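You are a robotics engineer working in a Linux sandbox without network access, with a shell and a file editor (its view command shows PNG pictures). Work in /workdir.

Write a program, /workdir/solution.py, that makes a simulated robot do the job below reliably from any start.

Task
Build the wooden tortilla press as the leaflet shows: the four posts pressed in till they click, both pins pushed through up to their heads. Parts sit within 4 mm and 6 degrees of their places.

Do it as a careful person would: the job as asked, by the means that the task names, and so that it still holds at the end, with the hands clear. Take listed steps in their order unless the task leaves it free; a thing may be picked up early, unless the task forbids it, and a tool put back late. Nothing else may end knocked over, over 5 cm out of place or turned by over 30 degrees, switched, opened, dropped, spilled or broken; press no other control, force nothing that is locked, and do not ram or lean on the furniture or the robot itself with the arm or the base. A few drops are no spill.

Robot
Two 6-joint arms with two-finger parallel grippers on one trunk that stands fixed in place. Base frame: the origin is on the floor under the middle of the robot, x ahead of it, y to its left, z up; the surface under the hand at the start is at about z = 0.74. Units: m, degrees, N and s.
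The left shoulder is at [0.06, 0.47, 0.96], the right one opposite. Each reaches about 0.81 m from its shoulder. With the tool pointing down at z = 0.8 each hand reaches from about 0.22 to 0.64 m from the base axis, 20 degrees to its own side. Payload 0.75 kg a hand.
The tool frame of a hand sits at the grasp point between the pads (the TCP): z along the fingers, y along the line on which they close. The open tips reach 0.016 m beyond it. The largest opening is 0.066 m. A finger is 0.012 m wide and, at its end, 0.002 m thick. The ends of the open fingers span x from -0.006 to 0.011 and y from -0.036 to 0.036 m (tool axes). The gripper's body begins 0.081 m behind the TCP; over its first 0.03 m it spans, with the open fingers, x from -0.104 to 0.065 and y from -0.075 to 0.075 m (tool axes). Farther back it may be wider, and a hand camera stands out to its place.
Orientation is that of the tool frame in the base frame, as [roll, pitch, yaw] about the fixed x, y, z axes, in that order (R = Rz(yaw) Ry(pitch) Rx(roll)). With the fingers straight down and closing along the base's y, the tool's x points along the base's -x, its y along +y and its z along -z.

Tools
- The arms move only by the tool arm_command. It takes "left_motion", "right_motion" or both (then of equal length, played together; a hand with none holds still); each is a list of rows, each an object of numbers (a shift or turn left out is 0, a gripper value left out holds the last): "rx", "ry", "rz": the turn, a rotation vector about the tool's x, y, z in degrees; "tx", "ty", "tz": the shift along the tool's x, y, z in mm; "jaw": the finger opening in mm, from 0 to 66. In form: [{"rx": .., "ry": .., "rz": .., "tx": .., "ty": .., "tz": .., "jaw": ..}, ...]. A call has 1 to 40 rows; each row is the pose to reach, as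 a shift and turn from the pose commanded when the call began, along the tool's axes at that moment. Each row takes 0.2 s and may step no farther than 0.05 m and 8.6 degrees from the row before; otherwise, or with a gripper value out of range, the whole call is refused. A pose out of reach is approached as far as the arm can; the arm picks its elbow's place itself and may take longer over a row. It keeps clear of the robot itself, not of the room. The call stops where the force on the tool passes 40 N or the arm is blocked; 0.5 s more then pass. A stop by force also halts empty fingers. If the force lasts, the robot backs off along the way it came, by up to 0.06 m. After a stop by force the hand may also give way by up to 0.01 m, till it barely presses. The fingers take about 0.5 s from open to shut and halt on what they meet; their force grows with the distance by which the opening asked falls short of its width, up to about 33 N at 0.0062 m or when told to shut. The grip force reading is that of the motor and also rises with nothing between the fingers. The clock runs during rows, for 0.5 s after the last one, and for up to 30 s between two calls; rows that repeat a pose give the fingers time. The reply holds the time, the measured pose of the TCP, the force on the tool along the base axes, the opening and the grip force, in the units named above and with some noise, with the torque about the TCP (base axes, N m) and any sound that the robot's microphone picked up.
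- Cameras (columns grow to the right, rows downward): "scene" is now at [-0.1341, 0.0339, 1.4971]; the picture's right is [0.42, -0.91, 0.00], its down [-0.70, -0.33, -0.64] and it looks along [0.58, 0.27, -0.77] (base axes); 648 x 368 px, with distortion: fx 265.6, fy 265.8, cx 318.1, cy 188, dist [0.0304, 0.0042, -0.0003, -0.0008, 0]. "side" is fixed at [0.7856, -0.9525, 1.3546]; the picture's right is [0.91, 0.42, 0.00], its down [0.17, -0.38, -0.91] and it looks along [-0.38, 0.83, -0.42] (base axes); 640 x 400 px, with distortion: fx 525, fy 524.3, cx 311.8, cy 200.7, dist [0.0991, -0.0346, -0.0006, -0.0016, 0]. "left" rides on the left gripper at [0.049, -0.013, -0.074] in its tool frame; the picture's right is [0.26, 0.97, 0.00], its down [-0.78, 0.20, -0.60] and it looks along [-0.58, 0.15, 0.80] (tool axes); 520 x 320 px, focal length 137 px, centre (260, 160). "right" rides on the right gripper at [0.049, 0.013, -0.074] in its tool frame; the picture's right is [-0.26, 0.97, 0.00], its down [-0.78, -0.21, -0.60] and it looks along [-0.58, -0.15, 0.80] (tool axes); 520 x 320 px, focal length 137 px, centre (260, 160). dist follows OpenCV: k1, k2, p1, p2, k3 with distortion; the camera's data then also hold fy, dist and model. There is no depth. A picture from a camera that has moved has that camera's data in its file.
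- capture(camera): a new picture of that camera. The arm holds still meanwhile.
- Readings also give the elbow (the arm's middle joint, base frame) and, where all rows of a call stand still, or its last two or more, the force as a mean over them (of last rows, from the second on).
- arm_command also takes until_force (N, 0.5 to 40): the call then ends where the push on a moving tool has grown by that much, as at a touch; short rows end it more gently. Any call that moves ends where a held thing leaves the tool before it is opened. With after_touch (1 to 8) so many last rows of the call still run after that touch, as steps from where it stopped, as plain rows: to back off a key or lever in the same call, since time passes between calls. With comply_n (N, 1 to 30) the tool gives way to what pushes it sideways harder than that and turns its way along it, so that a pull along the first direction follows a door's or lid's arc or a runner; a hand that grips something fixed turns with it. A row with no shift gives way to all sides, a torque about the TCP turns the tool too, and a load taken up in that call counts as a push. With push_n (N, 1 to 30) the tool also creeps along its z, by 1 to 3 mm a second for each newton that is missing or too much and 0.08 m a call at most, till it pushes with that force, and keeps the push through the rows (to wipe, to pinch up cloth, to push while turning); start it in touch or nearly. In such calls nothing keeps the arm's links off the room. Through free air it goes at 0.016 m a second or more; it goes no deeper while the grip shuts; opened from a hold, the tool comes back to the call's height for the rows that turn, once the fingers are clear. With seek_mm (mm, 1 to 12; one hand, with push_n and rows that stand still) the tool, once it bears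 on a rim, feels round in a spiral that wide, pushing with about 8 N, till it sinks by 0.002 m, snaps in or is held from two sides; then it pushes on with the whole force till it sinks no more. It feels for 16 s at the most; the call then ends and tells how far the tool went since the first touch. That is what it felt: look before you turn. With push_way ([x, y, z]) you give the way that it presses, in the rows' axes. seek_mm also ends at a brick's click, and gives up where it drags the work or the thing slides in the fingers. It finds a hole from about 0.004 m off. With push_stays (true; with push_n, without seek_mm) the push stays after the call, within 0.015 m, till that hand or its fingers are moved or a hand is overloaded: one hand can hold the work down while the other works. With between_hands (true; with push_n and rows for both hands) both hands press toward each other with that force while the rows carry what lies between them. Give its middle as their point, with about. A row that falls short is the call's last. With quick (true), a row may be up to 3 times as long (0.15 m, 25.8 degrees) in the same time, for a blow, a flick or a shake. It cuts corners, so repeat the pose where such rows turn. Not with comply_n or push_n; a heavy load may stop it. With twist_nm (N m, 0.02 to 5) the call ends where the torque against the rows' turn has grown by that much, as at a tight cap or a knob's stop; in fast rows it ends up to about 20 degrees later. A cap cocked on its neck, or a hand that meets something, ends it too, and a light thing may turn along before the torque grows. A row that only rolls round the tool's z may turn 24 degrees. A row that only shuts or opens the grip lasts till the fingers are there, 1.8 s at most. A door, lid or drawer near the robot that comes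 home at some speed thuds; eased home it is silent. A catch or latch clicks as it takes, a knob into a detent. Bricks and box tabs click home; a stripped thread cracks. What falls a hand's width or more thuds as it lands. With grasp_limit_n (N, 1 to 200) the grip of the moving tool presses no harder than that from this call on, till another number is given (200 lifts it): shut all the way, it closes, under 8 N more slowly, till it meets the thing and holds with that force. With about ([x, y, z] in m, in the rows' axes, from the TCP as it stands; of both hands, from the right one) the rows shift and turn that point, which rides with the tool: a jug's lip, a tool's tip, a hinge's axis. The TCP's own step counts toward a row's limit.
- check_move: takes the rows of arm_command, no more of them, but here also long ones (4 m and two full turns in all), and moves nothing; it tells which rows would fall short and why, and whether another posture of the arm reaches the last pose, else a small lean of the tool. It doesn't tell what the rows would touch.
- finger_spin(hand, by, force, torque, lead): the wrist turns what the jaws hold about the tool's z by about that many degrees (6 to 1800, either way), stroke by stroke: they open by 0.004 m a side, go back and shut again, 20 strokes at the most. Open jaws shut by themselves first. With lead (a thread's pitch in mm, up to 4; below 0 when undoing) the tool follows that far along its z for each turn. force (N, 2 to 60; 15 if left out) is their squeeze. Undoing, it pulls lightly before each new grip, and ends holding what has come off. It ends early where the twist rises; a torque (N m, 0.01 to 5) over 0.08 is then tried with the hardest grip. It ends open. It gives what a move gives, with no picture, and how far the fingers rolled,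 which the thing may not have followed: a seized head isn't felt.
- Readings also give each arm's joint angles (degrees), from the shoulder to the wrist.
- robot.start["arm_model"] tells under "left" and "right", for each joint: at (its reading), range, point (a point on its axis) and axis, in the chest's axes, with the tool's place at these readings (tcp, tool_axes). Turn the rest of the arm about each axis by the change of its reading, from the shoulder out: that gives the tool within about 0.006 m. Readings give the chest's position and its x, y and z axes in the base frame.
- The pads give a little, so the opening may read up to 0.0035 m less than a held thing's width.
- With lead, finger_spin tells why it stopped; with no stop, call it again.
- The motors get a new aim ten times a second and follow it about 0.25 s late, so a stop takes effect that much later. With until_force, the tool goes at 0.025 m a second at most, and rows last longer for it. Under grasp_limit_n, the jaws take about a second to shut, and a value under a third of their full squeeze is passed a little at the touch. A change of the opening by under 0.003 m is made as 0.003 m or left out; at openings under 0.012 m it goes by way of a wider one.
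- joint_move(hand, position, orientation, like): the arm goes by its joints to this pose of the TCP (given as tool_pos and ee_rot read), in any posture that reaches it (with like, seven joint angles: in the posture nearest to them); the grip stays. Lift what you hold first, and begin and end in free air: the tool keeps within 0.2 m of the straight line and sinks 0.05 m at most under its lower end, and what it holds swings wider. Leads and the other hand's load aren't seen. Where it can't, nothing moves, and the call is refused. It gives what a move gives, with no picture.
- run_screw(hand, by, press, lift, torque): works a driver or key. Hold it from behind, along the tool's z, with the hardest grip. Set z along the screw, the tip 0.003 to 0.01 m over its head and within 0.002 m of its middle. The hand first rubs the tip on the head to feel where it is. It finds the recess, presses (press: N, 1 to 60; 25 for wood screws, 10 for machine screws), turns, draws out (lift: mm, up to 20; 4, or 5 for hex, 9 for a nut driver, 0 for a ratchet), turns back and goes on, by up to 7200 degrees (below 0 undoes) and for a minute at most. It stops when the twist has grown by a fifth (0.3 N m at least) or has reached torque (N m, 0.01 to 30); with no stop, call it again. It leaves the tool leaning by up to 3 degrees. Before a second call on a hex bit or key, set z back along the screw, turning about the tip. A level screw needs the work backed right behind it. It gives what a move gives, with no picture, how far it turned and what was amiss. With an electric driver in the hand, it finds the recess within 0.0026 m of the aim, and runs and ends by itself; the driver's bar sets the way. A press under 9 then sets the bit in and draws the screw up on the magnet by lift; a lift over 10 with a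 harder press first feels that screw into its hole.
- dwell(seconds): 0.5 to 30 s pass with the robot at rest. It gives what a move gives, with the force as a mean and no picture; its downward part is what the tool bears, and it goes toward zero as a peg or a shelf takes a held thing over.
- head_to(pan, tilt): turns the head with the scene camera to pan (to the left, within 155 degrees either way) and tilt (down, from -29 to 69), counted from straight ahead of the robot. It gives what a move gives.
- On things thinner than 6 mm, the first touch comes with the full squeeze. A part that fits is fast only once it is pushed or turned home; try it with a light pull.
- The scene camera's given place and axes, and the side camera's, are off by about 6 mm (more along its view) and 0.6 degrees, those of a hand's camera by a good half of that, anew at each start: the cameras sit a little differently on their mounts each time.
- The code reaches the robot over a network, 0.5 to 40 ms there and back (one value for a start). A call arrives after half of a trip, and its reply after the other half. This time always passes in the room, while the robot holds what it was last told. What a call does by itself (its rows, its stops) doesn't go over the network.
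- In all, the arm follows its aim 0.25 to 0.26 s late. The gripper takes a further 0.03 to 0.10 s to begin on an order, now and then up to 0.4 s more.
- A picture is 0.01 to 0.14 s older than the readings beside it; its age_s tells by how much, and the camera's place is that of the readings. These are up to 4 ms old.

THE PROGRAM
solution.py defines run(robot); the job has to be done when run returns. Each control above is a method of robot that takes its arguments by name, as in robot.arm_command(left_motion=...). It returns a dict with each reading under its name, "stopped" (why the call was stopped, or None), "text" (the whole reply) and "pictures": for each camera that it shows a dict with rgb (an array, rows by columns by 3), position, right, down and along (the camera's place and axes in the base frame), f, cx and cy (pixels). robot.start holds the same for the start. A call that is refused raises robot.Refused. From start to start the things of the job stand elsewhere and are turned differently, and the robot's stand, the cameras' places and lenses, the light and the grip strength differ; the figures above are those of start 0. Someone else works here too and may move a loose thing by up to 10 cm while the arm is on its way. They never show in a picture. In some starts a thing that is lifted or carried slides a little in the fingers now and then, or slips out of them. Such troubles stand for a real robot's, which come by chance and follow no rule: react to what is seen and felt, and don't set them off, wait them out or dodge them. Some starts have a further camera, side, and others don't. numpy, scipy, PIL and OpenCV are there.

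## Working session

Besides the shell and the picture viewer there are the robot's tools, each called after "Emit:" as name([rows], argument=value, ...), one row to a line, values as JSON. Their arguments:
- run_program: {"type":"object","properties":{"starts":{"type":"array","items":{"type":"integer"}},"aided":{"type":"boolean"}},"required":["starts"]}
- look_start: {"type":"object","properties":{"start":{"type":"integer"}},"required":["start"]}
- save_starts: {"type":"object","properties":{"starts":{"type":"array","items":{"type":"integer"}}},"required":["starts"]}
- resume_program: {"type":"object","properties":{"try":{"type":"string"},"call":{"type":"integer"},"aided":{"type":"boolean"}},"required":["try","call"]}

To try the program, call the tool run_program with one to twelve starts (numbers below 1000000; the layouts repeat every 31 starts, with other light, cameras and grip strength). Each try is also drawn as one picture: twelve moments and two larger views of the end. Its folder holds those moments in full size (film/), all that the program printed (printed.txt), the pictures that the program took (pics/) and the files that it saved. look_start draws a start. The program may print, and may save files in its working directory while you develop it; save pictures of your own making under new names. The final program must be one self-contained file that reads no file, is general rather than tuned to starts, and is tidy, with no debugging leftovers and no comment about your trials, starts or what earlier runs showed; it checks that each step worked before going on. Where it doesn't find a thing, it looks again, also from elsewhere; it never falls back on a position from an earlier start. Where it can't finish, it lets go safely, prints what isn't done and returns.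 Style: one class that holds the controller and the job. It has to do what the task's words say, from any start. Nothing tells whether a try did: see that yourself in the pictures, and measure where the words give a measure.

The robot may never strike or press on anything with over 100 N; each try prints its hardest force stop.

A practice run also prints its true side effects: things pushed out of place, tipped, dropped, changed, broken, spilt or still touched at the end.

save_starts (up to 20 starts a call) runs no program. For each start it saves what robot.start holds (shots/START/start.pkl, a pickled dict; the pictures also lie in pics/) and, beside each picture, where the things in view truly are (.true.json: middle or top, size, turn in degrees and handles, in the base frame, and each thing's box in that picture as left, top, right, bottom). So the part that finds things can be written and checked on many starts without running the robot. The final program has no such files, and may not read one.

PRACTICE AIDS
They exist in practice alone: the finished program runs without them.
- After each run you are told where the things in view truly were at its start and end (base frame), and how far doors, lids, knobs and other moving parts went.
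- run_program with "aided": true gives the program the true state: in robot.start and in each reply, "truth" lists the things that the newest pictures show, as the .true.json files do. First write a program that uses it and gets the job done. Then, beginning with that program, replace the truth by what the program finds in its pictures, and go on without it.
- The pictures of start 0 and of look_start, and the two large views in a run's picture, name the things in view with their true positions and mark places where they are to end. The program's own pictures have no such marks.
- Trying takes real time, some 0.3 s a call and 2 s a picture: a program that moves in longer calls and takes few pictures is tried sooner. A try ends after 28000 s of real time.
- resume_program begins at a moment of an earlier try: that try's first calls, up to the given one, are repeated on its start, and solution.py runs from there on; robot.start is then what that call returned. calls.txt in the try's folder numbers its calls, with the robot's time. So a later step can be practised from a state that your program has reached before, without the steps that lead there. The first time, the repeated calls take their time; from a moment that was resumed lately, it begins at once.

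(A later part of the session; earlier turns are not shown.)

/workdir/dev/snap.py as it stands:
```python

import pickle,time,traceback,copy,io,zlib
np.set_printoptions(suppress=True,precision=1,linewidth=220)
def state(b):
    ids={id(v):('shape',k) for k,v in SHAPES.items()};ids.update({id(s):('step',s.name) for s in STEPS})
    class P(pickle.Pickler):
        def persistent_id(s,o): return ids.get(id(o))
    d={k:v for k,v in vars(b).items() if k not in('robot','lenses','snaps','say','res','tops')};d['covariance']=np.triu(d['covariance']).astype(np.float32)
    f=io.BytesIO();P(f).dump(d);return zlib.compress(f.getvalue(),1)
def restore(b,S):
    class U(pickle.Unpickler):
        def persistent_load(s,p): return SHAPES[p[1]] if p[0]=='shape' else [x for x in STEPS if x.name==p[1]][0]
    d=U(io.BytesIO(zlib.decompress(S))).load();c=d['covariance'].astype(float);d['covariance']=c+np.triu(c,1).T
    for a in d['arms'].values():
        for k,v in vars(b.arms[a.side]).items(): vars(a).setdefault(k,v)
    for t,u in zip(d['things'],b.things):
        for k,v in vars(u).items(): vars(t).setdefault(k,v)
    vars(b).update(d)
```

```bash
cd /workdir && cat src/g_plan.py src/hh_drag.py
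```

```text
    # ------------------------------------------------------------ planning

    def reach(self, arm, tools):
        """For runs of tool poses, the last axis but two: the strain of the worst pose and the wrist's bend."""
        joints = postures(arm.side, shift(-arm.errors[STAND]) @ tools) - arm.basis @ arm.errors
        cost = strain(joints).max(-2)
        cost[~(np.ptp(joints, axis=-3).max(-1) < 70)] = np.inf
        return cost.min(-1), cost.argmin(-1)

    @staticmethod
    def room(tools, openings, blocks, table=True):
        """The least clearance of the gripper over runs of tool poses, each run with its own opening."""
        if not len(tools):
            return np.zeros(0)
        points = apply(tools, gripper_skin(openings)[:, None])
        gaps = distances(points, blocks, 0.02)
        if table:
            gaps = np.minimum(gaps, 4 * (points[..., 2] - TABLE))
        return (gaps - SKIN_MARGIN).min((1, 2))

    def rate(self, arm, tools, cost, widths, blocks, checked, margins, most=400):
        """Adds to the cost of runs of tool poses what reach and clearance cost, and picks the jaws' margins."""
        strains, bends = self.reach(arm, tools)
        cost = cost + strains
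        index = np.argsort(cost)[:min(np.isfinite(cost).sum(), 4 * most)]
        heights = apply(tools[index], gripper_skin(widths[index])[:, None, ::5])[..., 2].min((1, 2))
        index = index[heights > TABLE][:most]
        total, openings = np.full(len(cost), np.inf), widths.copy()
        for margin in margins:
            wide = np.minimum(widths[index] + 2 * margin, WIDEST)
            gap = self.room(tools[index, checked], wide, blocks)
            trial = cost[index] + np.where(gap > 1.2 * MM, 5 * np.clip(1 - gap / margins[0], 0, 1) ** 2, np.inf)
            better = trial < total[index]
            total[index[better]], openings[index[better]] = trial[better], wide[better]
            index = index[gap < margin - 1.5 * MM]
        return Record(cost=total, bend=bends, opening=openings)

    @staticmethod
    def reluctance(part):
        """What each grip costs for being like those that have been tried on the part."""
        apart = [norm((part.shape.grips - grip)[:, :3] * [1.5, 1.5, 1.5, 60], axis=(1, 2)) for grip in part.tried]
        return sum(1.5 * np.exp(-each ** 2) for each in apart)

    def best_hold(self, part, runs, costs, blocks, checked, most=400):
        """The best arm and grip, given a run of tool poses for each grip and its other costs for each arm."""
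        shape, holds = part.shape, []
        for side, arm in self.arms.items():
            ways = self.rate(arm, runs, costs[side], shape.widths, blocks, checked, (8 * MM, 5 * MM, 3 * MM), most)
            i = ways.cost.argmin()
            holds.append(Record(cost=ways.cost[i], arm=arm, grip=shape.grips[i], width=shape.widths[i],
                                bend=ways.bend[i], opening=ways.opening[i]))
        return min(holds, key=lambda hold: hold.cost)

    def plan_pick(self, part, onward, pose=None, most=400):
        """The best hold for taking the part from where it lies, given what each grip costs further on."""
        pose = self.pose(part) if pose is None else pose
        tools = pose @ part.shape.grips
        runs = np.stack([tools @ shift(0, 0, -0.05), tools @ shift(0, 0, -0.02), tools, shift(0, 0, 0.04) @ tools], 1)
        tilt = angle_between(tools[:, :3, 2], -Z)
        cost = np.where(tilt < 72, (tilt / 50) ** 2 + self.reluctance(part), np.inf)
        return self.best_hold(part, runs, {side: onward[side] + cost for side in self.arms},
                              self.furniture(part) + placed(pose, part.shape.blocks), slice(0, 3), most)

    def host(self, step):
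        return self.first(step.host)

    def place_ways(self, arm, step, part, grips, widths):
        """What each grip costs for bringing the part to its place."""
        host = self.pose(self.host(step))
        goal, back = host @ step.entered, host[:3, :3] @ -step.way
        tools = goal @ grips
        runs = np.stack([shift(back * step.hover) @ tools, shift(back * step.hover / 2) @ tools, tools,
                         tools @ shift(0, 0, -0.04)], 1)
        tilt = angle_between(tools[:, :3, 2], -Z)
        lead = apply(inverse(grips), part.shape.lead[None])[:, 0]
        cost = np.where(tilt < 65, (tilt / step.tilt) ** 2 + step.sight * hidden(lead) + 8 * norm(lead, axis=1), np.inf)
        blocks = self.furniture(part) + placed(goal, part.shape.blocks)
        ways = self.rate(arm, runs, cost, widths, blocks, slice(2, 4), (5 * MM,))
        index = np.flatnonzero(np.isfinite(ways.cost))
        ways.cost[index[self.room(runs[index, :3], widths[index], self.furniture(part)) < 2 * MM]] = np.inf
        return ways

    def present_ways(self, arm, step, part):
        """What it costs to place the part as it is held, in each of its like poses."""
        likes = part.shape.symmetries
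        return self.place_ways(arm, step, part, likes @ inverse(part.pose), np.full(len(likes), arm.width))

    def place_costs(self, arm, step, part):
        """For each of the shape's grips, the least cost of placing the part in any of its like poses."""
        shape = part.shape
        cost = self.place_ways(arm, step, part, shape.grips, shape.widths).cost.reshape(len(shape.symmetries), -1)
        return np.tile(cost.min(0), len(cost)) + shape.weakness

    def onward(self, step, part):
        """For each arm, what it costs to go on from each grip to the part's place, with two handovers at most."""
        shape, table = part.shape, handover_table(part.shape)
        cost = {side: self.place_costs(arm, step, part) for side, arm in self.arms.items()}
        for _ in range(2):
            handed = {side: np.tile((table + cost[self.other(arm).side]).min(1), len(shape.symmetries))
                      for side, arm in self.arms.items()}
            cost = {side: np.minimum(cost[side], handed[side] + shape.weakness + 0.5) for side in cost}
        return cost

    def meeting(self, part, giver, given, taken):
        """The best pose in the air for handing the part over between two grips."""
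        taker = self.other(giver)
        wrists = [apply(grip, -HAND * Z[None])[0] - part.shape.centre for grip in (given, taken)]
        across = unit(wrists[0] - wrists[1]) * (1 if giver.side == "left" else -1)
        up = wrists[0] + wrists[1] + 1e-3 * given[:3, 0]
        level = inverse(frame(across, unit(up - across * (up @ across)), part.shape.centre))
        x, y, z, yaw, pitch, roll = combinations((0.36, 0.43), (-0.08, 0.0, 0.08), (0.85, 0.89, 0.95),
                                                 (-45, -20, 0, 20, 45), range(-75, 51, 25), (-20, 0, 20))
        poses = shift(np.c_[x, y, z]) @ turn(Z, yaw) @ turn(Y, pitch) @ turn(X, roll) @ level
        runs = [(poses @ grip)[:, None] @ shift(np.outer([0, -0.06], Z)) for grip in (given, taken)]
        (cost, bends), (more, more_bends) = self.reach(giver, runs[0]), self.reach(taker, runs[1])
        cost = cost + more + 12 * (z - 0.85) + (yaw / 60) ** 2 + (roll / 40) ** 2
        index = np.argsort(cost)[:min(np.isfinite(cost).sum(), 150)]
        blocks = self.furniture(part)
        points = np.hstack([apply(run[index, k], gripper_skin(0.05)[::2]) for run in runs for k in (0, 1)]
                           + [apply(poses[index], part.shape.skin)])
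        index = index[np.minimum(distances(points, blocks), points[..., 2] - TABLE - 0.02).min(1, initial=1) > 0.02]
        if len(index):
            return Record(pose=poses[index[0]], cost=cost[index[0]], bends=(bends[index[0]], more_bends[index[0]]))
        return None

    def plan_handover(self, arm, part, onward):
        """The best grip for the other hand and where the hands meet for it."""
        shape, grip = part.shape, inverse(part.pose)
        handover_table(shape)
        cost = handovers(shape, grip, arm.width) + onward[self.other(arm).side]
        best = Record(cost=np.inf)
        for i in np.argsort(cost)[:12]:
            meeting = self.meeting(part, arm, grip, shape.grips[i]) if cost[i] < best.cost else None
            if meeting and cost[i] + meeting.cost / 2 < best.cost:
                best = Record(cost=cost[i] + meeting.cost / 2, grip=shape.grips[i], width=shape.widths[i],
                              meeting=meeting)
        return best


    # ------------------------------------------------------------ dragging

    def hooks(self, part):
        """Tool poses that set a corner of the shut fingertips into the hole of a post that lies flat."""
        pose = self.pose(part)
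        if part.shape.hole is None or abs(pose[2, 1]) < 0.9:
            return np.zeros((0, 4, 4)), np.zeros(0)
        yaw, roll, pitch = combinations(range(0, 360, 20), (-20, 0, 20), (-50, -38, -26, 26, 38, 50))
        turns = turn(Z, yaw) @ turn(X, roll) @ turn(Y, pitch) @ turn(X, 180)
        mouth = apply(pose, part.shape.hole * Z[None])[0] + (POST_HALF - 1.5) * MM * Z
        corners = TIP - 5 * MM * np.outer(np.sign(turns[:, 2, 0]), X)
        return shift(mouth) @ turns @ shift(-corners), (roll / 25) ** 2 + ((np.abs(pitch) - 38) / 20) ** 2

    def clutches(self, part):
        """Tool poses that take the part between the open fingers, however askew."""
        shape, pose = part.shape, self.pose(part)
        index = np.flatnonzero((angle_between((pose @ shape.grips)[:, :3, 2], -Z) < 60) & (shape.widths < 0.04))
        index = index[np.argsort(shape.weakness[index])][::len(index) // 300 + 1]
        yaw, roll = combinations((-30, -15, 0, 15, 30), (-24, -12, 0, 12, 24))
        skews = shift(TIP - 5 * MM * Z) @ turn(Z, yaw) @ turn(X, roll) @ shift(5 * MM * Z - TIP)
        cost = 1 + shape.weakness[index, None] + (yaw / 22) ** 2 + (roll / 15) ** 2
        return ((pose @ shape.grips[index])[:, None] @ skews).reshape(-1, 4, 4), cost.ravel()

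    def drag_holds(self, part):
        """For each arm, the best hooks and clutches that it can take where the part lies."""
        holds = []
        for (tools, cost), opening, blocks in ((self.hooks(part), 0.0, self.furniture(part)),
                                               (self.clutches(part), WIDEST, self.furniture())):
            for arm in self.arms.values() if len(tools) else ():
                runs = tools[:, None] @ shift(np.outer([0, -0.02, -0.04], Z))
                ways = self.rate(arm, runs, cost, np.full(len(tools), opening - 0.008), blocks, slice(0, 3), (4 * MM,))
                index = np.argsort(ways.cost)[:min(np.isfinite(ways.cost).sum(), 120)]
                if len(index):
                    holds.append(Record(arm=arm, tools=tools[index], cost=ways.cost[index], opening=opening))
        return holds

    def best_drag_hold(self, part, holds, stride):
        best, blocks = Record(cost=np.inf), self.furniture(part)
        for hold in holds:
            runs = shift(np.outer(np.linspace(0, 1, 5), stride)) @ hold.tools[:, None]
            runs = np.hstack([runs, runs[:, -1:] @ shift(0, 0, -0.04)])
            ways = self.rate(hold.arm, runs, hold.cost, np.full(len(runs), hold.opening - 0.008), blocks, slice(1, 6),
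                             (4 * MM,), 40)
            i = ways.cost.argmin()
            if ways.cost[i] < best.cost:
                best = Record(cost=ways.cost[i], arm=hold.arm, tool=hold.tools[i], opening=hold.opening,
                              bend=ways.bend[i])
        return best

    def drag_routes(self, part):
        """Where one or two straight drags take the part: the cost, the first drag and both together."""
        cell, size = 5 * MM, 64
        points, top = apply(self.pose(part), part.shape.skin), self.middle(part)
        light = [thing for thing in self.known() if thing.parent is None and 0 < thing.shape.mass < 0.034]
        grid = np.stack(np.meshgrid(*[np.arange(-size, size + 1) * cell] * 2, [0], indexing="ij"), -1)[:, :, 0]
        hard, soft = (distances(points + grid[:, :, None], self.furniture(part, *without), 0.012).min(2)
                      for without in (light, ()))
        far = np.min([norm((grid + top - shoulder)[..., :2], axis=2) for shoulder in SHOULDERS.values()], 0)
        shoves = soft < min(0, soft[size, size]) - MM
        toll = 8 + 30 * (1 - hard / 0.012) + 120 * shoves + 600 * np.maximum(far - 0.68, 0)
        lowest = np.minimum(np.maximum(self.table[0] + 0.05, (0.25, -1)), top[:2] - cell)
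        edge = ~within([lowest, self.table[1]], grid + top)
        toll[(hard < min(hard[size, size], 3 * MM) - MM) | (far > 0.735) | edge] = np.inf
        toll[[0, -1]] = toll[:, [0, -1]] = np.inf
        strides = turn(Z, np.arange(0, 360, 7.5))[:, None, :3, 0] * cell * np.arange(1, 41)[:, None]

        def onward(starts, rays):
            cells = np.clip(np.rint((starts[:, None, None] + rays) / cell).astype(int) + size, 0, 2 * size)
            return (np.cumsum(toll[cells[..., 0], cells[..., 1]], 2) * cell)[:, :, 3::4].reshape(len(starts), -1)

        firsts, cost = strides[:, 3::4].reshape(-1, 3), onward(np.zeros((1, 3)), strides)[0]
        firsts, cost = firsts[np.isfinite(cost)], cost[np.isfinite(cost)]
        if not len(cost):
            return []
        seconds = np.vstack([np.zeros(3), strides[::2, 3::4].reshape(-1, 3)])
        cost = cost[:, None] + np.c_[np.zeros(len(cost)), onward(firsts, strides[::2]) + 1]
        i, j = np.unravel_index(np.argsort(cost, axis=None)[:np.isfinite(cost).sum()], cost.shape)
        ends = firsts[i] + seconds[j]
        kept = np.sort(np.unique(np.rint(ends / 0.025), axis=0, return_index=True)[1])
        return [Record(part=part, cost=cost[i[k], j[k]], first=firsts[i[k]], whole=ends[k]) for k in kept]

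    def plan_drag(self, part, onward, limit):
        """The drag after which the part is handled best, if both together cost less than the limit."""
        least, best, tried = min(cost.min() for cost in onward.values()) + DRAG_COST + 1, None, {}
        holds = self.drag_holds(part) if least < limit else []
        for route in self.drag_routes(part)[:200] if holds else ():
            if route.cost + least > limit:
                break
            key = tuple(route.first)
            route.hold = tried[key] = tried.get(key) or self.best_drag_hold(part, holds, route.first)
            route.cost += route.hold.cost / 3
            if route.cost + least < limit:
                route.cost += DRAG_COST + self.plan_pick(part, onward, shift(route.whole) @ self.pose(part), 120).cost
                best, limit = (route, route.cost) if route.cost < limit else (best, limit)
        return best

    def drag(self, route):
        """Slides the part over the table, by its hole or between the fingers."""
        part, hold = route.part, route.hold
        part.drags += 1
        arm, way, force = hold.arm, unit(route.first), 0 if hold.opening else 3.5
        hold.grip = inverse(self.pose(part)) @ hold.tool
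        self.stand_by(self.other(arm))
        self.travel(arm, self.grip_pose(part, hold, 0.04), hold.bend, WIDEST)
        self.watch(arm, part)
        back = -1.5 * hold.tool[:3, 2] if hold.opening else Z
        self.glide(arm, shift(0.014 * back) @ self.grip_pose(part, hold), jaw=hold.opening)
        self.settle(arm, shift(0.008 * back) @ self.grip_pose(part, hold), 1.1 * MM, way=unit(back))
        self.glide(arm, self.grip_pose(part, hold), 0.2)
        start, part.sure = self.pose(arm), False
        try:
            self.glide(arm, start, 0.3, jaw=0, push=-force * Z)
            for friction in (0.3, 0.6):
                self.glide(arm, shift(route.first) @ start, 0.2, push=force * (friction * way - Z))
                if (self.pose(arm) - start)[:3, 3] @ way > norm(route.first) - 8 * MM:
                    break
        finally:
            part.pose = shift((self.pose(arm) - start)[:3, 3] * [1, 1, 0]) @ part.pose
            self.loosen(part, self.freedom(part, 5, 15))
        self.relax(arm)
        self.set_jaw(arm, hold.opening)
        self.glide(arm, self.pose(arm) @ shift(0, 0, -0.04), 0.3)
```

```bash
cd /workdir && cat dev/poststat.py; cat dev/view.py | head -80; sed -n 1,200p src/cc_detect.py
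```

```text
import sys,glob,re
for run in sys.argv[1:]:
  for d in sorted(glob.glob(f'/workdir/runs/{run}_start*')):
    out=[];cur=None
    for l in open(d+'/log.txt'):
        m=re.search(r'approach \w+ (.*)',l)
        if m: cur=[m.group(1).strip(),0,0,''];out.append(cur)
        if cur and re.search(r'adv to (10|6|24|21|72) F0',l): cur[1]+=1
        if cur and 'snap' in l: cur[3]='!'
        m=re.search(r'adv to 0 F(\d+)',l)
        if cur and m: cur[2]=int(m.group(1))
    print(d.split('/')[-1].ljust(12),' '.join('%s:%d%s'%(''.join(w[0] for w in c[0].split())+' '*0,c[1],'(%d%s)'%(c[2],c[3]) if 'post' in c[0] else '') for c in out))
import sys,os
from dev.load import *
from PIL import Image
exec(open('/workdir/dev/snap.py').read())
from dev.mont import mont
_c={}
def runlog(run):
    if run not in _c: _c[run]=pickle.load(open(f'/workdir/runs/{run}/log.pkl','rb'))
    return _c[run]
def loadpic(run,n,cam):
    caps=[c[0] for c in runlog(run)['calls'] if c[1]=='capture' and c[2]['camera']==cam];fs=sorted(glob.glob(f'/workdir/runs/{run}/pics/*_{cam}.png'),key=lambda f:int(os.path.basename(f).split('_')[0]))
    f=fs[len(fs)-len(caps):][caps.index(n)][:-4] if n else fs[0][:-4];j=json.load(open(f+'.json'));p=dict(j);p['rgb']=np.array(Image.open(f+'.png').convert('RGB'));return p
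def at(run,n):
    L=runlog(run);S,foc,cam=L['snaps'][n];s=int(run.split('start')[1])%31
    st=pickle.load(open(f'/workdir/shots/{s}/start.pkl','rb'));st['pictures']=L['lenses']
    b=PressBuilder(Record(start=st));restore(b,S);p=loadpic(run,n,cam);p['camera']=b.cameras[cam];return b,p,[b.things[i] for i in foc]
def top(run,n):
    L=runlog(run);st=pickle.load(open('/workdir/shots/0/start.pkl','rb'));st['pictures']=L['lenses']
    b=PressBuilder(Record(start=st));restore(b,L['tops'][n][0] if n in L['tops'] else L['snaps'][n][0]);return b
def truth_at(run,n): return [c[3].get('truth',[]) for c in runlog(run)['calls'] if c[0]<=n and c[1]=='capture'][-1]
def overlay(b,p,things=None,f=3,crop=None,pad=25):
    im=cv2.resize(p['rgb'][...,::-1],None,fx=f,fy=f,interpolation=cv2.INTER_CUBIC);px=[]
    for t in things or b.known():
        e=outline(p,b.pose(p['camera']),b.scene(t),0)
        if len(e.pixels)<2: continue
        d,s=match(p,e,1.5);px+=list(e.pixels)
        for u,dd,ss in zip(e.pixels,d,s):
            col=(255,0,0) if ss<.035 else (0,255,0) if abs(dd)<.8 else (255,0,255)
            cv2.circle(im,tuple(np.round(((u+.5)*f-.5)*8).astype(int)),8,col,-1,cv2.LINE_AA,3)
    if crop:
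        m=(np.min(px,0)+np.max(px,0))/2 if px else np.array([260,100]);x0=int(np.clip(m[0]-crop[0]/2,0,im.shape[1]/f-crop[0])*f);y0=int(np.clip(m[1]-crop[1]/2,0,im.shape[0]/f-crop[1])*f)
        im=im[y0:y0+crop[1]*f,x0:x0+crop[0]*f]
    return im
if __name__=='__main__':
    # run:n[:kind] ...
    ims=[];f=int(os.environ.get('F',3));W=os.environ.get('W','170,130');crop=tuple(map(int,W.split(','))) if W!='0' else None
    for a in sys.argv[1:]:
        run,n,*k=a.split(':');b,p,foc=at(run,int(n));b.study(p,foc)
        th=[t for t in b.known() if t.kind.replace(' ','_') in k] if k and k!=['all'] else None if k else foc
        if k and len(k)==2 and k[1].isdigit(): th=[th[int(k[1])]]
        ims.append(overlay(b,p,th,f,crop))
    mont(ims,int(os.environ.get('N',3)),labels=sys.argv[1:])


COLOUR_CELLS = (66, 190, 110)


def within(bounds, places, margin=0.0):
    return ((places[..., :2] > bounds[0] - margin) & (places[..., :2] < bounds[1] + margin)).all(-1)


def find_table(picture, camera):
    """The lowest and highest x and y of the table: the first long, straight edges on the way out from its middle.
    Its far edge is out of reach."""
    def edge(way, start, end, span):
        values = np.arange(start, end, 0.004)
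        spots = TABLE * Z + values[:, None, None] * way + np.linspace(*span, 80)[:, None] * np.abs(np.cross(Z, way))
        pixels = project(picture, apply(inverse(camera), spots)).astype(np.float32)
        seen = features(cv2.remap(picture["rgb"].astype(np.float32), pixels, None, cv2.INTER_LINEAR))
        steps = seen[5:] - seen[:-5]
        steps = np.percentile((steps * unit(np.median(steps, 1, keepdims=True))).sum(2), 25, axis=1)
        first = np.argmax(np.r_[steps[:-1] > 0.05, True])
        return (values[first + steps[first:first + 5].argmax()] + 0.01) * way.sum()

    return np.array([[edge(-X, -0.33, -0.14, (-0.25, 0.6)), edge(-Y, 0.15, 0.7, (0.3, 0.8))],
                     [0.86, edge(Y, 0.5, 1.05, (0.3, 0.8))]])


def pixel_rays(picture):
    """The way that each pixel looks, in the camera's frame."""
    height, width = picture["rgb"].shape[:2]
    pixels = np.stack(np.meshgrid(np.arange(width), np.arange(height)), -1).reshape(-1, 1, 2) + 0.5
    fx, fy = picture["f"], picture.get("fy", picture["f"])
    matrix = np.array([[fx, 0, picture["cx"]], [0, fy, picture["cy"]], [0, 0, 1]])
    flat = cv2.undistortPoints(pixels, matrix, np.array(picture.get("dist", [0.0] * 5)))[:, 0]
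    return unit(np.c_[flat, np.ones(len(flat))])


def evened(picture, table):
    """The features of all pixels, with the light evened out by those that should show the table."""
    rgb, wanted = picture["rgb"].astype(np.float32) + 1, np.array(COLOURS["table"], np.float32)
    table = table.reshape(rgb.shape[:2])
    light = np.median(rgb[table] if table.sum() > 300 else rgb.reshape(-1, 3), 0)
    for scatter in ((0.12, 0.06, 0.06), (0.05, 0.03, 0.018)):
        miss = (features(rgb * wanted / light) - features(wanted)) / scatter
        weight = (table * np.exp(-0.5 * (miss ** 2).sum(2)))[..., None]
        sums = cv2.GaussianBlur(np.dstack([rgb * weight + light / 100, weight + 0.01]).astype(np.float32), (0, 0), 22)
        light = sums[..., :3] / sums[..., 3:]
    return features(rgb * wanted / light).reshape(-1, 3).astype(np.float32)


def colour_cells(seen):
    return np.ravel_multi_index(((seen - [0.9, -1.4, -0.3]) / 0.02).astype(int).T, COLOUR_CELLS, mode="clip")


@lru_cache(None)
def likelihood(colour, upward):
    """How likely each cell of features is on a face of this colour, in chance shade, glare and overexposure."""
    random, count = np.random.default_rng(0), 200000

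    def either(chance, usual, rare):
        return np.where(random.random((count, 1)) < chance, rare, usual)

    def normal(mean, scatter, columns=1):
        return random.normal(mean, scatter, (count, columns))

    shade = either(0.25 if upward else 0.85, normal(0.02, 0.1), normal(-0.6, 0.35))
    warmth, saturation = 1 + normal(1, 0.25) * [0, 0.25, 0.7], np.ptp(colour) / max(colour)
    looks = colour * np.exp(shade * warmth + normal(0, 0.01 + saturation ** 3 / 8, 3))
    glare = either(0.3 if upward else 0.1, normal(0, 1500), normal(0, 100) ** 2) * np.exp(2 * shade)
    looks = np.minimum(np.sqrt(np.maximum(looks ** 2 + glare, 25)), normal(255, 35) * normal(1, 0.06, 3))
    mirrored = COLOURS["table"] * np.exp(shade * random.random((count, 1)))
    looks += either(0.3 if upward else 0.6, 0, np.abs(normal(0, 0.25))) * (mirrored - looks) + normal(0, 1.5, 3)
    cells = np.bincount(colour_cells(features(looks.clip(0))), minlength=np.prod(COLOUR_CELLS)).reshape(COLOUR_CELLS)
    return (gaussian_filter(cells.astype(np.float32), 0.6).ravel() / (count * 0.02 ** 3) + 0.01).astype(np.float16)


def read_view(picture, camera, scene, bounds):
    """What is left to explain in a picture: for each pixel its ray, how far off the scene lies there, its colour, and
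    how likely that colour is for the scene."""
    rays = pixel_rays(picture) @ camera[:3, :3].T
    hit = cast(scene, camera[:3, 3], rays)
    spots = camera[:3, 3] + rays * hit.depth[:, None]
    table = (hit.thing < 0) & within(bounds, spots, -0.015)
    seen, usual = evened(picture, table), np.zeros(len(rays), np.float32)
    cells, codes = colour_cells(seen), (hit.colour @ [2 ** 17, 2 ** 9, 2] + (hit.normal[:, 2] > 0.3)).astype(int)
    for code, first in zip(*np.unique(codes, return_index=True)):
        usual[codes == code] = likelihood(tuple(hit.colour[first]), code % 2)[cells[codes == code]]
    miss = seen - features(np.array(COLOURS["table"], np.float32))
    plain = miss[table & (norm(miss / [0.08, 0.06, 0.04], axis=1) < 1)]
    grain = (plain.T @ plain + 0.01 * np.eye(3)) / (len(plain) + 30)
    bare = np.exp(-0.5 * (miss @ np.linalg.inv(grain) * miss).sum(1)) / np.sqrt(np.linalg.det(2 * np.pi * grain))
    usual = np.where(hit.thing < 0, 0.3 * likelihood(COLOURS["table"], False)[cells] + bare, usual)
    odd = np.isin(hit.colour[:, 2], [COLOURS["paper"][2], COLOURS["robot"][2]]).reshape(picture["rgb"].shape[:2])
    trusted = within(bounds, spots, -0.005) > cv2.dilate(odd.astype(np.uint8), np.ones((9, 9))).ravel()
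    return Record(picture=picture, camera=camera, rays=rays, depth=hit.depth, cells=cells, usual=usual + 0.1,
                  most=np.where(trusted, 3, 0.2))


def evidence(view, model):
    """For each solid, its sides and its top, how much each pixel speaks for it. Paper may be printed on."""
    maps = {colour: [np.log(likelihood(colour, upward)[view.cells] / view.usual)
                     .clip(-1 if colour == COLOURS["paper"] else -3, view.most) for upward in (False, True)]
            for colour in set(map(tuple, model.colours))}
    return np.array([maps[tuple(colour)] for colour in model.colours], np.float32)


def rough_score(view, shape, maps, poses, thin=1):
    """How well each pose of the shape explains the picture, by points on its surface."""
    samples, relative = shape.surface, (inverse(view.camera) @ poses).astype(np.float32)
    points = apply(relative, samples.points[::thin].astype(np.float32))
    points[..., 2] = np.maximum(points[..., 2], 0.02)
    facing = -np.einsum("hnc,hnc->hn", points, samples.normals[::thin] @ np.swapaxes(relative[:, :3, :3], 1, 2))
    pixels = project(view.picture, points) + 0.5
    index = np.where(in_frame(view.picture, pixels, 0), pixels.astype(int) @ [1, view.picture["rgb"].shape[1]], -1)
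    shows = (facing > 0) & (index >= 0) & (norm(points, axis=2) < view.depth[index] + 0.005)
    upward = (poses[:, 2, :3] @ samples.normals[::thin].T > 0.3).astype(int)
    area = facing / points[..., 2] ** 3 * samples.area * thin * view.picture["f"] ** 2
    return (maps[samples.solids[::thin], upward, index] * area * shows).sum(1)


def exact_score(view, model, maps, pose):
    """How well the model explains the picture, pixel by pixel."""
    middle = apply(pose, model.middle[None])[0] - view.camera[:3, 3]
    near = np.flatnonzero(middle @ middle - np.maximum(view.rays @ middle, 0) ** 2 < model.radius ** 2)
    hit = cast([(model, pose)], view.camera[:3, 3], view.rays[near])
    shows = (hit.thing == 0) & (hit.depth < view.depth[near] + 0.005)
    return maps[hit.solid, (hit.normal[:, 2] > 0.3).astype(int), near][shows].sum()


def suggest(view, shape, maps, level, allowed, count):
    """The likeliest poses in which the shape lies about, unlike each other. The function level gives the height of
    what lies under places, and allowed tells where it may be."""
    random, eye = np.random.default_rng(0), view.camera[:3, 3]

    def lying(ways, places):
        return shift(np.c_[places[:, :2], level(places)]) @ turn(Z, places[:, 2]) @ shape.lies[ways]

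    spots = eye + view.rays * (view.depth - 0.02)[:, None]
    chance = cv2.blur(maps[0].max(0).reshape(view.picture["rgb"].shape[:2]), (3, 3)).ravel().clip(0) ** 3
    chance *= allowed(spots, shape.model.radius) * (spots[:, 2] < TABLE + 0.05 + shape.model.radius)
    if not chance.any():
        return []
    seeds = random.choice(len(chance), 5000, p=chance / chance.sum(dtype=float))
    ways = random.integers(len(shape.lies), size=len(seeds))
    places = np.c_[spots[seeds, :2], random.random(len(seeds)) * 360]
    own = random.choice(shape.surface.points[shape.surface.solids == 0], len(seeds))
    own = apply(lying(ways, places), own[:, None])[:, 0]
    depths = (own[:, 2] - eye[2]) / np.minimum(view.rays[seeds, 2], -0.01)
    places[:, :2] += (eye + view.rays[seeds] * depths[:, None] - own)[:, :2]
    size, extents = shape.model.radius, np.ptp(apply(shape.lies, shape.model.corners), axis=1)
    extents[:, 2] = 70 * extents[:, :2].min(1) / extents[:, :2].max(1)
    for thin, keep, scale in ((4, 120, 0.4), (3, 60, 0.25), (2, 40, 0.15), (1, 25, 0.1), (1, 20, 0.05), (1, count, 0)):
        score = rough_score(view, shape, maps, lying(ways, places), thin)
        score[~allowed(places, 0)] = 0
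        kept, free = [], score > 0
        while free.any() and len(kept) < keep:
            kept.append(np.argmax(score * free))
            apart = places - places[kept[-1]]
            elsewhere = (norm(apart[:, :2], axis=1) > size / 2) | (np.cos(np.radians(apart[:, 2])) < 0.85)
            free &= elsewhere | (ways != ways[kept[-1]])
        if not kept or not scale:
            return list(lying(ways[kept], places[kept])) if kept else []
        noise = random.normal(size=(len(kept), 25, 3)) * np.linspace(0, 1, 25)[:, None] ** 2 * extents[ways[kept], None]
        noise = apply(turn(Z, places[kept, 2]), scale * noise)
        ways, places = np.repeat(ways[kept], 25), (places[kept][:, None] + noise).reshape(-1, 3)


def leanings(view, shape, maps, near, blocks):
    """The likeliest poses near a point in which the shape has a corner on the table and leans on one of the boxes."""
    random, eye, corners = np.random.default_rng(0), view.camera[:3, 3], shape.model.corners - shape.model.middle
    poses = shift(np.tile(near, (600, 1)))
    poses[:, :3, :3] = Rotation.random(len(poses), random_state=0).as_matrix()
    for keep, tries, degrees, scatter in ((150, 8, 12, 0.3), (50, 20, 12, 0.15), (20, 40, 7, 0.08), (6, 60, 4, 0.04)):
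        noise = random.normal(size=(len(poses), tries, 6)) * np.linspace(0, 1, tries)[:, None] ** 0.5
        poses, noise = np.repeat(poses, tries, 0), noise.reshape(-1, 6)
        poses[:, :3, :3] = Rotation.from_rotvec(degrees * noise[:, 3:], degrees=True).as_matrix() @ poses[:, :3, :3]
        rays = poses[:, :3, 3] + scatter * shape.model.radius * noise[:, :3] - eye
        heights = TABLE - (corners @ poses[:, 2, :3].T).min(0)
        poses[:, :3, 3] = eye + rays * ((heights - eye[2]) / rays[:, 2])[:, None]
        own = poses @ shift(-shape.model.middle)
        gaps = distances(apply(own, shape.surface.points[::6]), blocks).min(1)
        score = rough_score(view, shape, maps, own, 3) / (1 + (gaps / (scatter * 0.1)) ** 2)
        index = score.reshape(-1, tries).argmax(1) + np.arange(0, len(score), tries)
        poses = poses[index[np.argsort(-score[index])[:keep]]]
    return list(poses @ shift(-shape.model.middle))
```

```bash
cd /workdir && awk '$1>=30 && $1<=140' runs/024_start107/log.txt | cut -c1-200 | head -120
```

```text
 31    83   look right 
 31    83   detect block 0.97 [ 385.9 -130.   756.1] [2mm 2d]
 31    83 locate lever
 31    83 confirm lever
 33    88   look left 
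 33    88      cpu detect 3.6
 33    88   detect lever 0.75 [592.9 403.8 752. ] [1mm 0d]
 33    88 locate pin
 35    93   look right leaflet:0.47/58[5mm 1d]
 35    93   detect pin 0.97 [297.6 -93.3 764.3] [2mm 0d]
 35    93 confirm pin
 37    97   look right 
 37    97   detect pin 0.90 [ 282.4 -163.5  764.2] [3mm 1d]
 39   101   look right 
 39   101   detect pin 0.94 [ 282.4 -163.2  764.3] [2mm 0d]
 39   101 locate pin
 41   104   look right 
 41   104   detect pin 0.90 [297.3 -93.  764.4] [2mm 0d]
 41   104 confirm pin
 43   107   look right 
 43   107   detect pin 0.87 [297.  -93.4 764.5] [3mm 0d]
 43   107      cpu onward 4.0
 43   107      cpu plan_drag 4.0
 43   107 pick short post right
 46   124   look right *short_post:0.90/124(0.6mm 0.8d) leaflet:0.34/50[5mm 1d]
 50   127   look right *short_post:0.85/139(0.3mm 0.6d)
 54   131   settle 4 calls miss [ 1.2 -2.9  2.4] [0.7 0.3 0.1]
 57   134   close: miss [ 0.  -0.1  1.9  0.2  0.  -0. ] grip at [ 0. 12.  3.] z [ 0. -1.  0.] w 0.03 cost 5.9
 58   135   closed 28.9 33.1
 60   136   look right *short_post:0.75/128(0.6mm 0.8d) leaflet:0.38/44[5mm 1d]
 60   136 hand_over right short post 
 61   138 INJECT drop short post [ 519.1 -160.1  829.4]
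 63   140 SETBACK the short post has slipped @ carry_out > insert > fetch > hand_over > travel > travel_to > follow > play > command > command > order
 63   140 ATTEMPT green post 1
 63   140 recover
 63   140 withdraw left
 65   142 withdraw right
 67   144 locate short post
 67   144 confirm short post
 69   144   look right 
 69   144   detect short post 0.94 [ 517.4 -158.5  767.4] [3mm 0d]
 69   144      cpu plan_drag 4.7
 69   144 pick short post right
 72   159   look right *short_post:0.84/124(0.3mm 0.5d)
 75   161   look right *short_post:0.84/135(0.1mm 0.6d)
 78   164   close: miss [-0.9  0.7 -0.3 -0.1  0.  -0. ] grip at [ 0. 12. 11.] z [ 0. -1.  0.] w 0.03 cost 6.0
 79   164   closed 28.9 33.6
 81   166   look right *short_post:0.83/122(1.2mm 0.8d)
 81   166 hand_over right short post 
 83   169   look right *short_post:0.73/142(0.3mm 0.2d)
 85   173   look left *short_post:0.86/49(1.4mm 0.1d)
 87   175   look left *short_post:0.83/58(0.6mm 0.3d)
 90   178   close: miss [-0.2 -0.6 -0.2  0.1  0.1  0.2] grip at [-4.  0. 36.] z [ 0.  0. -1.] w 0.0146 cost 3.1
 91   179   closed 14.4 33.3
 94   181   look right *short_post:0.77/117(1.1mm 0.2d)
 95   181   look left *short_post:0.77/45(1.1mm 1.3d)
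 96   185 approach left green post 1
 98   189   look left *base:0.96/366(1.9mm 0.6d) *short_post:0.89/45(0.6mm 0.6d)
 98   189      mid est [-98.3 -23.6  59.7] true [-100.  -24.   62.] yaw 1 tilt 1 base [0.359, 0.101] -90.0
 98   189 enter left
100   190   look left *base:0.97/351(0.4mm 0.1d) *short_post:0.90/45(0.3mm 0.4d)
100   190      mid est [-101.8  -22.8   42.5] true [-103.  -23.   44.] yaw 0 tilt 1 base [0.359, 0.101] -90.0
103   194   adv to 11 F0: off [ 0.5  1.8 14.1] rot [ 0.2 -0.3 -0.5] F [ 0.3 -1.3  9.5] w 14.4
104   195   adv to 9 F1: off [ 1.1  2.7 14. ] rot [ 0.4 -0.5 -0.3] F [-2.3 -1.3 16.6] w 14.4
105   196   adv to 24 F0: off [ 0.3  0.1 20.9] rot [-0.1 -0.  -0.2] F [ 0.1 -0.  -0.2] w 14.4
106   196   look left *base:0.95/360(0.4mm 0.1d) *short_post:0.74/57(0.6mm 0.4d)
106   196      mid est [-101.5  -23.4   36.1] true [-103.  -24.   38.] yaw 0 tilt 1 base [0.359, 0.101] -90.0
107   198   adv to 11 F0: off [ 0.4  0.8 11.8] rot [ 0.1  0.1 -0.4] F [0.7 0.8 3.6] w 14.4
108   199   adv to 7 F1: off [ 0.7 -0.1  7.2] rot [ 0.1 -0.  -0.2] F [-0.4  1.2  2.4] w 14.4
109   199   look left *base:0.96/371(0.3mm 0.1d) *short_post:0.87/58(3.4mm 2.0d)
109   199 press left 
110   200   adv to 0 F3: off [0.8 0.4 1.8] rot [-0.1  0.2 -0.1] F [ 0.4 -0.6 13.7] w 14.4
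111   201   adv to 0 F9: off [0.9 0.5 1.8] rot [ 0.  -0.  -0.1] F [ 0.7  0.9 16.7] w 14.4
112   202    !! arm_command None ['heard: snap']
112   202   adv to 0 F14: off [ 0.8 -0.1  0.8] rot [-0.3 -0.2  0.1] F [ 2.6 -0.3 16.7] w 14.4
112   202 release left
116   205   look left *base:0.97/408(0.2mm 0.1d) *short_post:0.89/64(0.6mm 0.2d)
116   205 ATTEMPT green post 2
116   205      cpu plan_drag 6.7
116   205 pick short post left
119   219   look left *short_post:0.95/135(2.0mm 0.9d)
121   221   look left *short_post:0.98/144(1.3mm 0.4d)
126   225   close: miss [ 1.1 -2.  -0.5  0.5  0.2 -0.1] grip at [ 0.  10.6 31. ] z [ 0.  -1.  -0.3] w 0.03 cost 8.1
127   226   closed 28.9 33.2
129   228   look left *short_post:0.86/120(0.8mm 0.3d)
129   228 hand_over left short post 
130   230 INJECT drop short post [544.6 101.9 805.3]
132   232 SETBACK the short post has slipped @ carry_out > insert > fetch > hand_over > travel > travel_to > follow > play > command > command > order
132   232 ATTEMPT green post 2
132   232 recover
132   232 withdraw left
134   234 withdraw right
136   235 locate short post
136   235 confirm short post
138   236   look left 
138   236   detect short post 0.93 [517.5 100.1 747.3] [1mm 0d]
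138   236      cpu plan_drag 4.7
138   236 pick short post left
```

```bash
cd /workdir && grep -n "INJECT base" -A75 runs/024_start107/log.txt | cut -c1-190; for s in 102 104 106; do echo == $s; grep "INJECT base" -A22 runs/024_start$s/log.txt | cut -c1-150; done
```

```text
162:184   302 INJECT base shift [-31.4  87.1   0. ]
163-184   302 approach left green post 2
164-186   306   look left *base:0.00/170(0.0mm 0.0d)[92mm 15d] *short_post:0.70/117(0.3mm 0.2d) short_post:0.02/60[70mm 0d]
165-186   306 SETBACK base not where expected @ carry_out > insert > approach > approach > observe > observe > check > doubt_about
166-186   306 ATTEMPT green post 2
167-186   306 recover
168-186   306 withdraw right
169-188   308 withdraw left
170-190   310 locate base
171-190   310 confirm base
172-192   312   look left short_post:0.07/64[88mm 15d]
173-192   312   detect base 0.93 [358.6  99.5 751. ] [2mm 0d]
174-195   320   look right 
175-195   320   detect base 0.00  
176-197   324   look right 
177-197   324   detect base 0.50 [251.4 310.1 751. ] [235mm 173d]
178-197   324 confirm base
179-200   332   look left short_post:0.01/42[73mm 7d]
180-200   332   detect base 0.00  
181-203   337   look scene 
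182-203   337   detect base 0.96 [357.8  99.6 751. ] [2mm 0d]
183-203   337 confirm base
184-205   343   look right 
185-205   343   detect base 0.00  
186-208   351   look left 
187-208   351   detect base 0.94 [357.4 101.1 750.9] [2mm 0d]
188-208   351 confirm base
189-211   360   look right 
190-211   360   detect base 0.00  
191-213   364   look right 
192-213   364   detect base 0.00  
193-216   372   look left 
194-216   372   detect base 0.97 [358.3 100.  750.9] [1mm 0d]
195-216   372 confirm base
196-219   381   look right 
197-219   381   detect base 0.00  
198-221   385   look right 
199-221   385   detect base 0.97 [358.6  99.3 751.1] [2mm 0d]
200-221   385 confirm base
201-223   389   look right 
202-223   389   detect base 0.00  
203-226   397   look left 
204-226   397   detect base 0.00  
205-229   404   look right 
206-229   404   detect base 0.00  
207-231   407   look left 
208-231   407   detect base 0.89 [358.2  99.4 750.9] [2mm 0d]
209-231   407 confirm base
210-233   412   look right 
211-233   412   detect base 0.00  
212-235   416   look left 
213-235   416   detect base 0.94 [358.1  98.4 751. ] [3mm 0d]
214-235   416 confirm base
215-237   420   look right 
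216-237   420   detect base 0.00  
217-239   425   look right 
218-239   425   detect base 0.00  
219-241   428   look right 
220-241   428   detect base 0.00  
221-243   431   look left 
222-243   431   detect base 0.00  
223-245   434   look left 
224-245   434   detect base 0.00  
225-247   438   look right 
226-247   438   detect base 0.00  
227-249   441   look right 
228-249   441   detect base 0.96 [358.3  99.6 750.9] [2mm 0d]
229-249   441 confirm base
230-251   448   look right 
231-251   448   detect base 0.00  
232-253   451   look left 
233-253   451   detect base 0.00  
234-255   456   look right leaflet:0.45/81[6mm 1d]
235-255   456   detect base 0.00  
236-257   459   look left 
237-257   459   detect base 0.00  
== 102
232   418 INJECT base shift [-8.6 86.6  0. ]
232   418 approach left green post 2
234   422   look left *base:0.05/211(1.2mm 0.1d)[81mm 13d] short_post:0.01/88[61mm 11d] *short_post:0.74/45(7.0mm 12.1d)
234   422 SETBACK base not where expected @ carry_out > insert > approach > approach > observe > observe > check > doubt_about
234   422 ATTEMPT green post 2
234   422 recover
234   422 withdraw right
236   424 withdraw left
238   426 locate base
238   426 confirm base
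240   430   look left short_post:0.03/50[105mm 13d]
240   430   detect base 0.94 [383.1 222.  751.1] [9mm 0d]
242   435   look left 
242   435   detect base 0.00  
244   437   look left 
244   437   detect base 0.00  
247   443   look scene 
247   443   detect base 0.98 [382.3 221.7 751. ] [8mm 0d]
247   443 confirm base
249   449   look left 
249   449   detect base 0.00  
251   451   look left 
251   451   detect base 0.00  
== 104
163   288 INJECT base shift [-38.   19.3   0. ]
163   288 approach left green post 2
165   293   look left *base:0.05/356(0.5mm 0.0d)[43mm 14d] short_post:0.07/93[66mm 0d] *short_post:0.91/54(0.3mm 0.2d)
165   293 SETBACK base not where expected @ carry_out > insert > approach > approach > observe > observe > check > doubt_about
165   293 ATTEMPT green post 2
165   293 recover
165   293 withdraw right
167   295 withdraw left
168   295 locate base
168   295 confirm base
170   299   look left 
170   299   detect base 0.00  
172   301   look left short_post:0.10/44[63mm 14d]
172   301   detect base 0.00  
176   310   look scene 
176   310   detect base 0.97 [344.  135.3 751. ] [1mm 0d]
176   310 confirm base
178   314   look left 
178   314   detect base 0.00  
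180   316   look left 
180   316   detect base 0.00  
182   318   look left 
182   318   detect base 0.00  
== 106
 67   144 INJECT base shift [-20.8  45.5   0. ]
 67   144 approach left green post 1
 69   147   look left *base:0.01/188(0.0mm 0.0d)[48mm 15d] *short_post:0.89/43(0.3mm 0.2d)
 69   147 SETBACK base not where expected @ carry_out > insert > approach > approach > observe > observe > check > doubt_about
 69   147 ATTEMPT green post 1
 69   147 recover
 69   147 withdraw right
 71   149 withdraw left
 73   151 locate base
 73   151 confirm base
 75   154   look left 
 75   154   detect base 0.97 [421.  281.9 751. ] [9mm 0d]
 77   159   look left 
 77   159   detect base 0.00  
 79   161   look left 
 79   161   detect base 0.00  
 82   168   look scene 
 82   168   detect base 0.98 [420.6 282.3 751. ] [9mm 0d]
 82   168 confirm base
 84   173   look left 
 84   173   detect base 0.00  
 86   176   look left 
 86   176   detect base 0.00  
```

```bash
cd /workdir && F=1 W=0 N=3 ./py dev/view.py 024_start107:195:base 024_start107:205:base 024_start107:192:base 024_start102:242:base 024_start104:178:base 024_start106:77:base 2>&1 | tail -3
```

```text
(no output)
```

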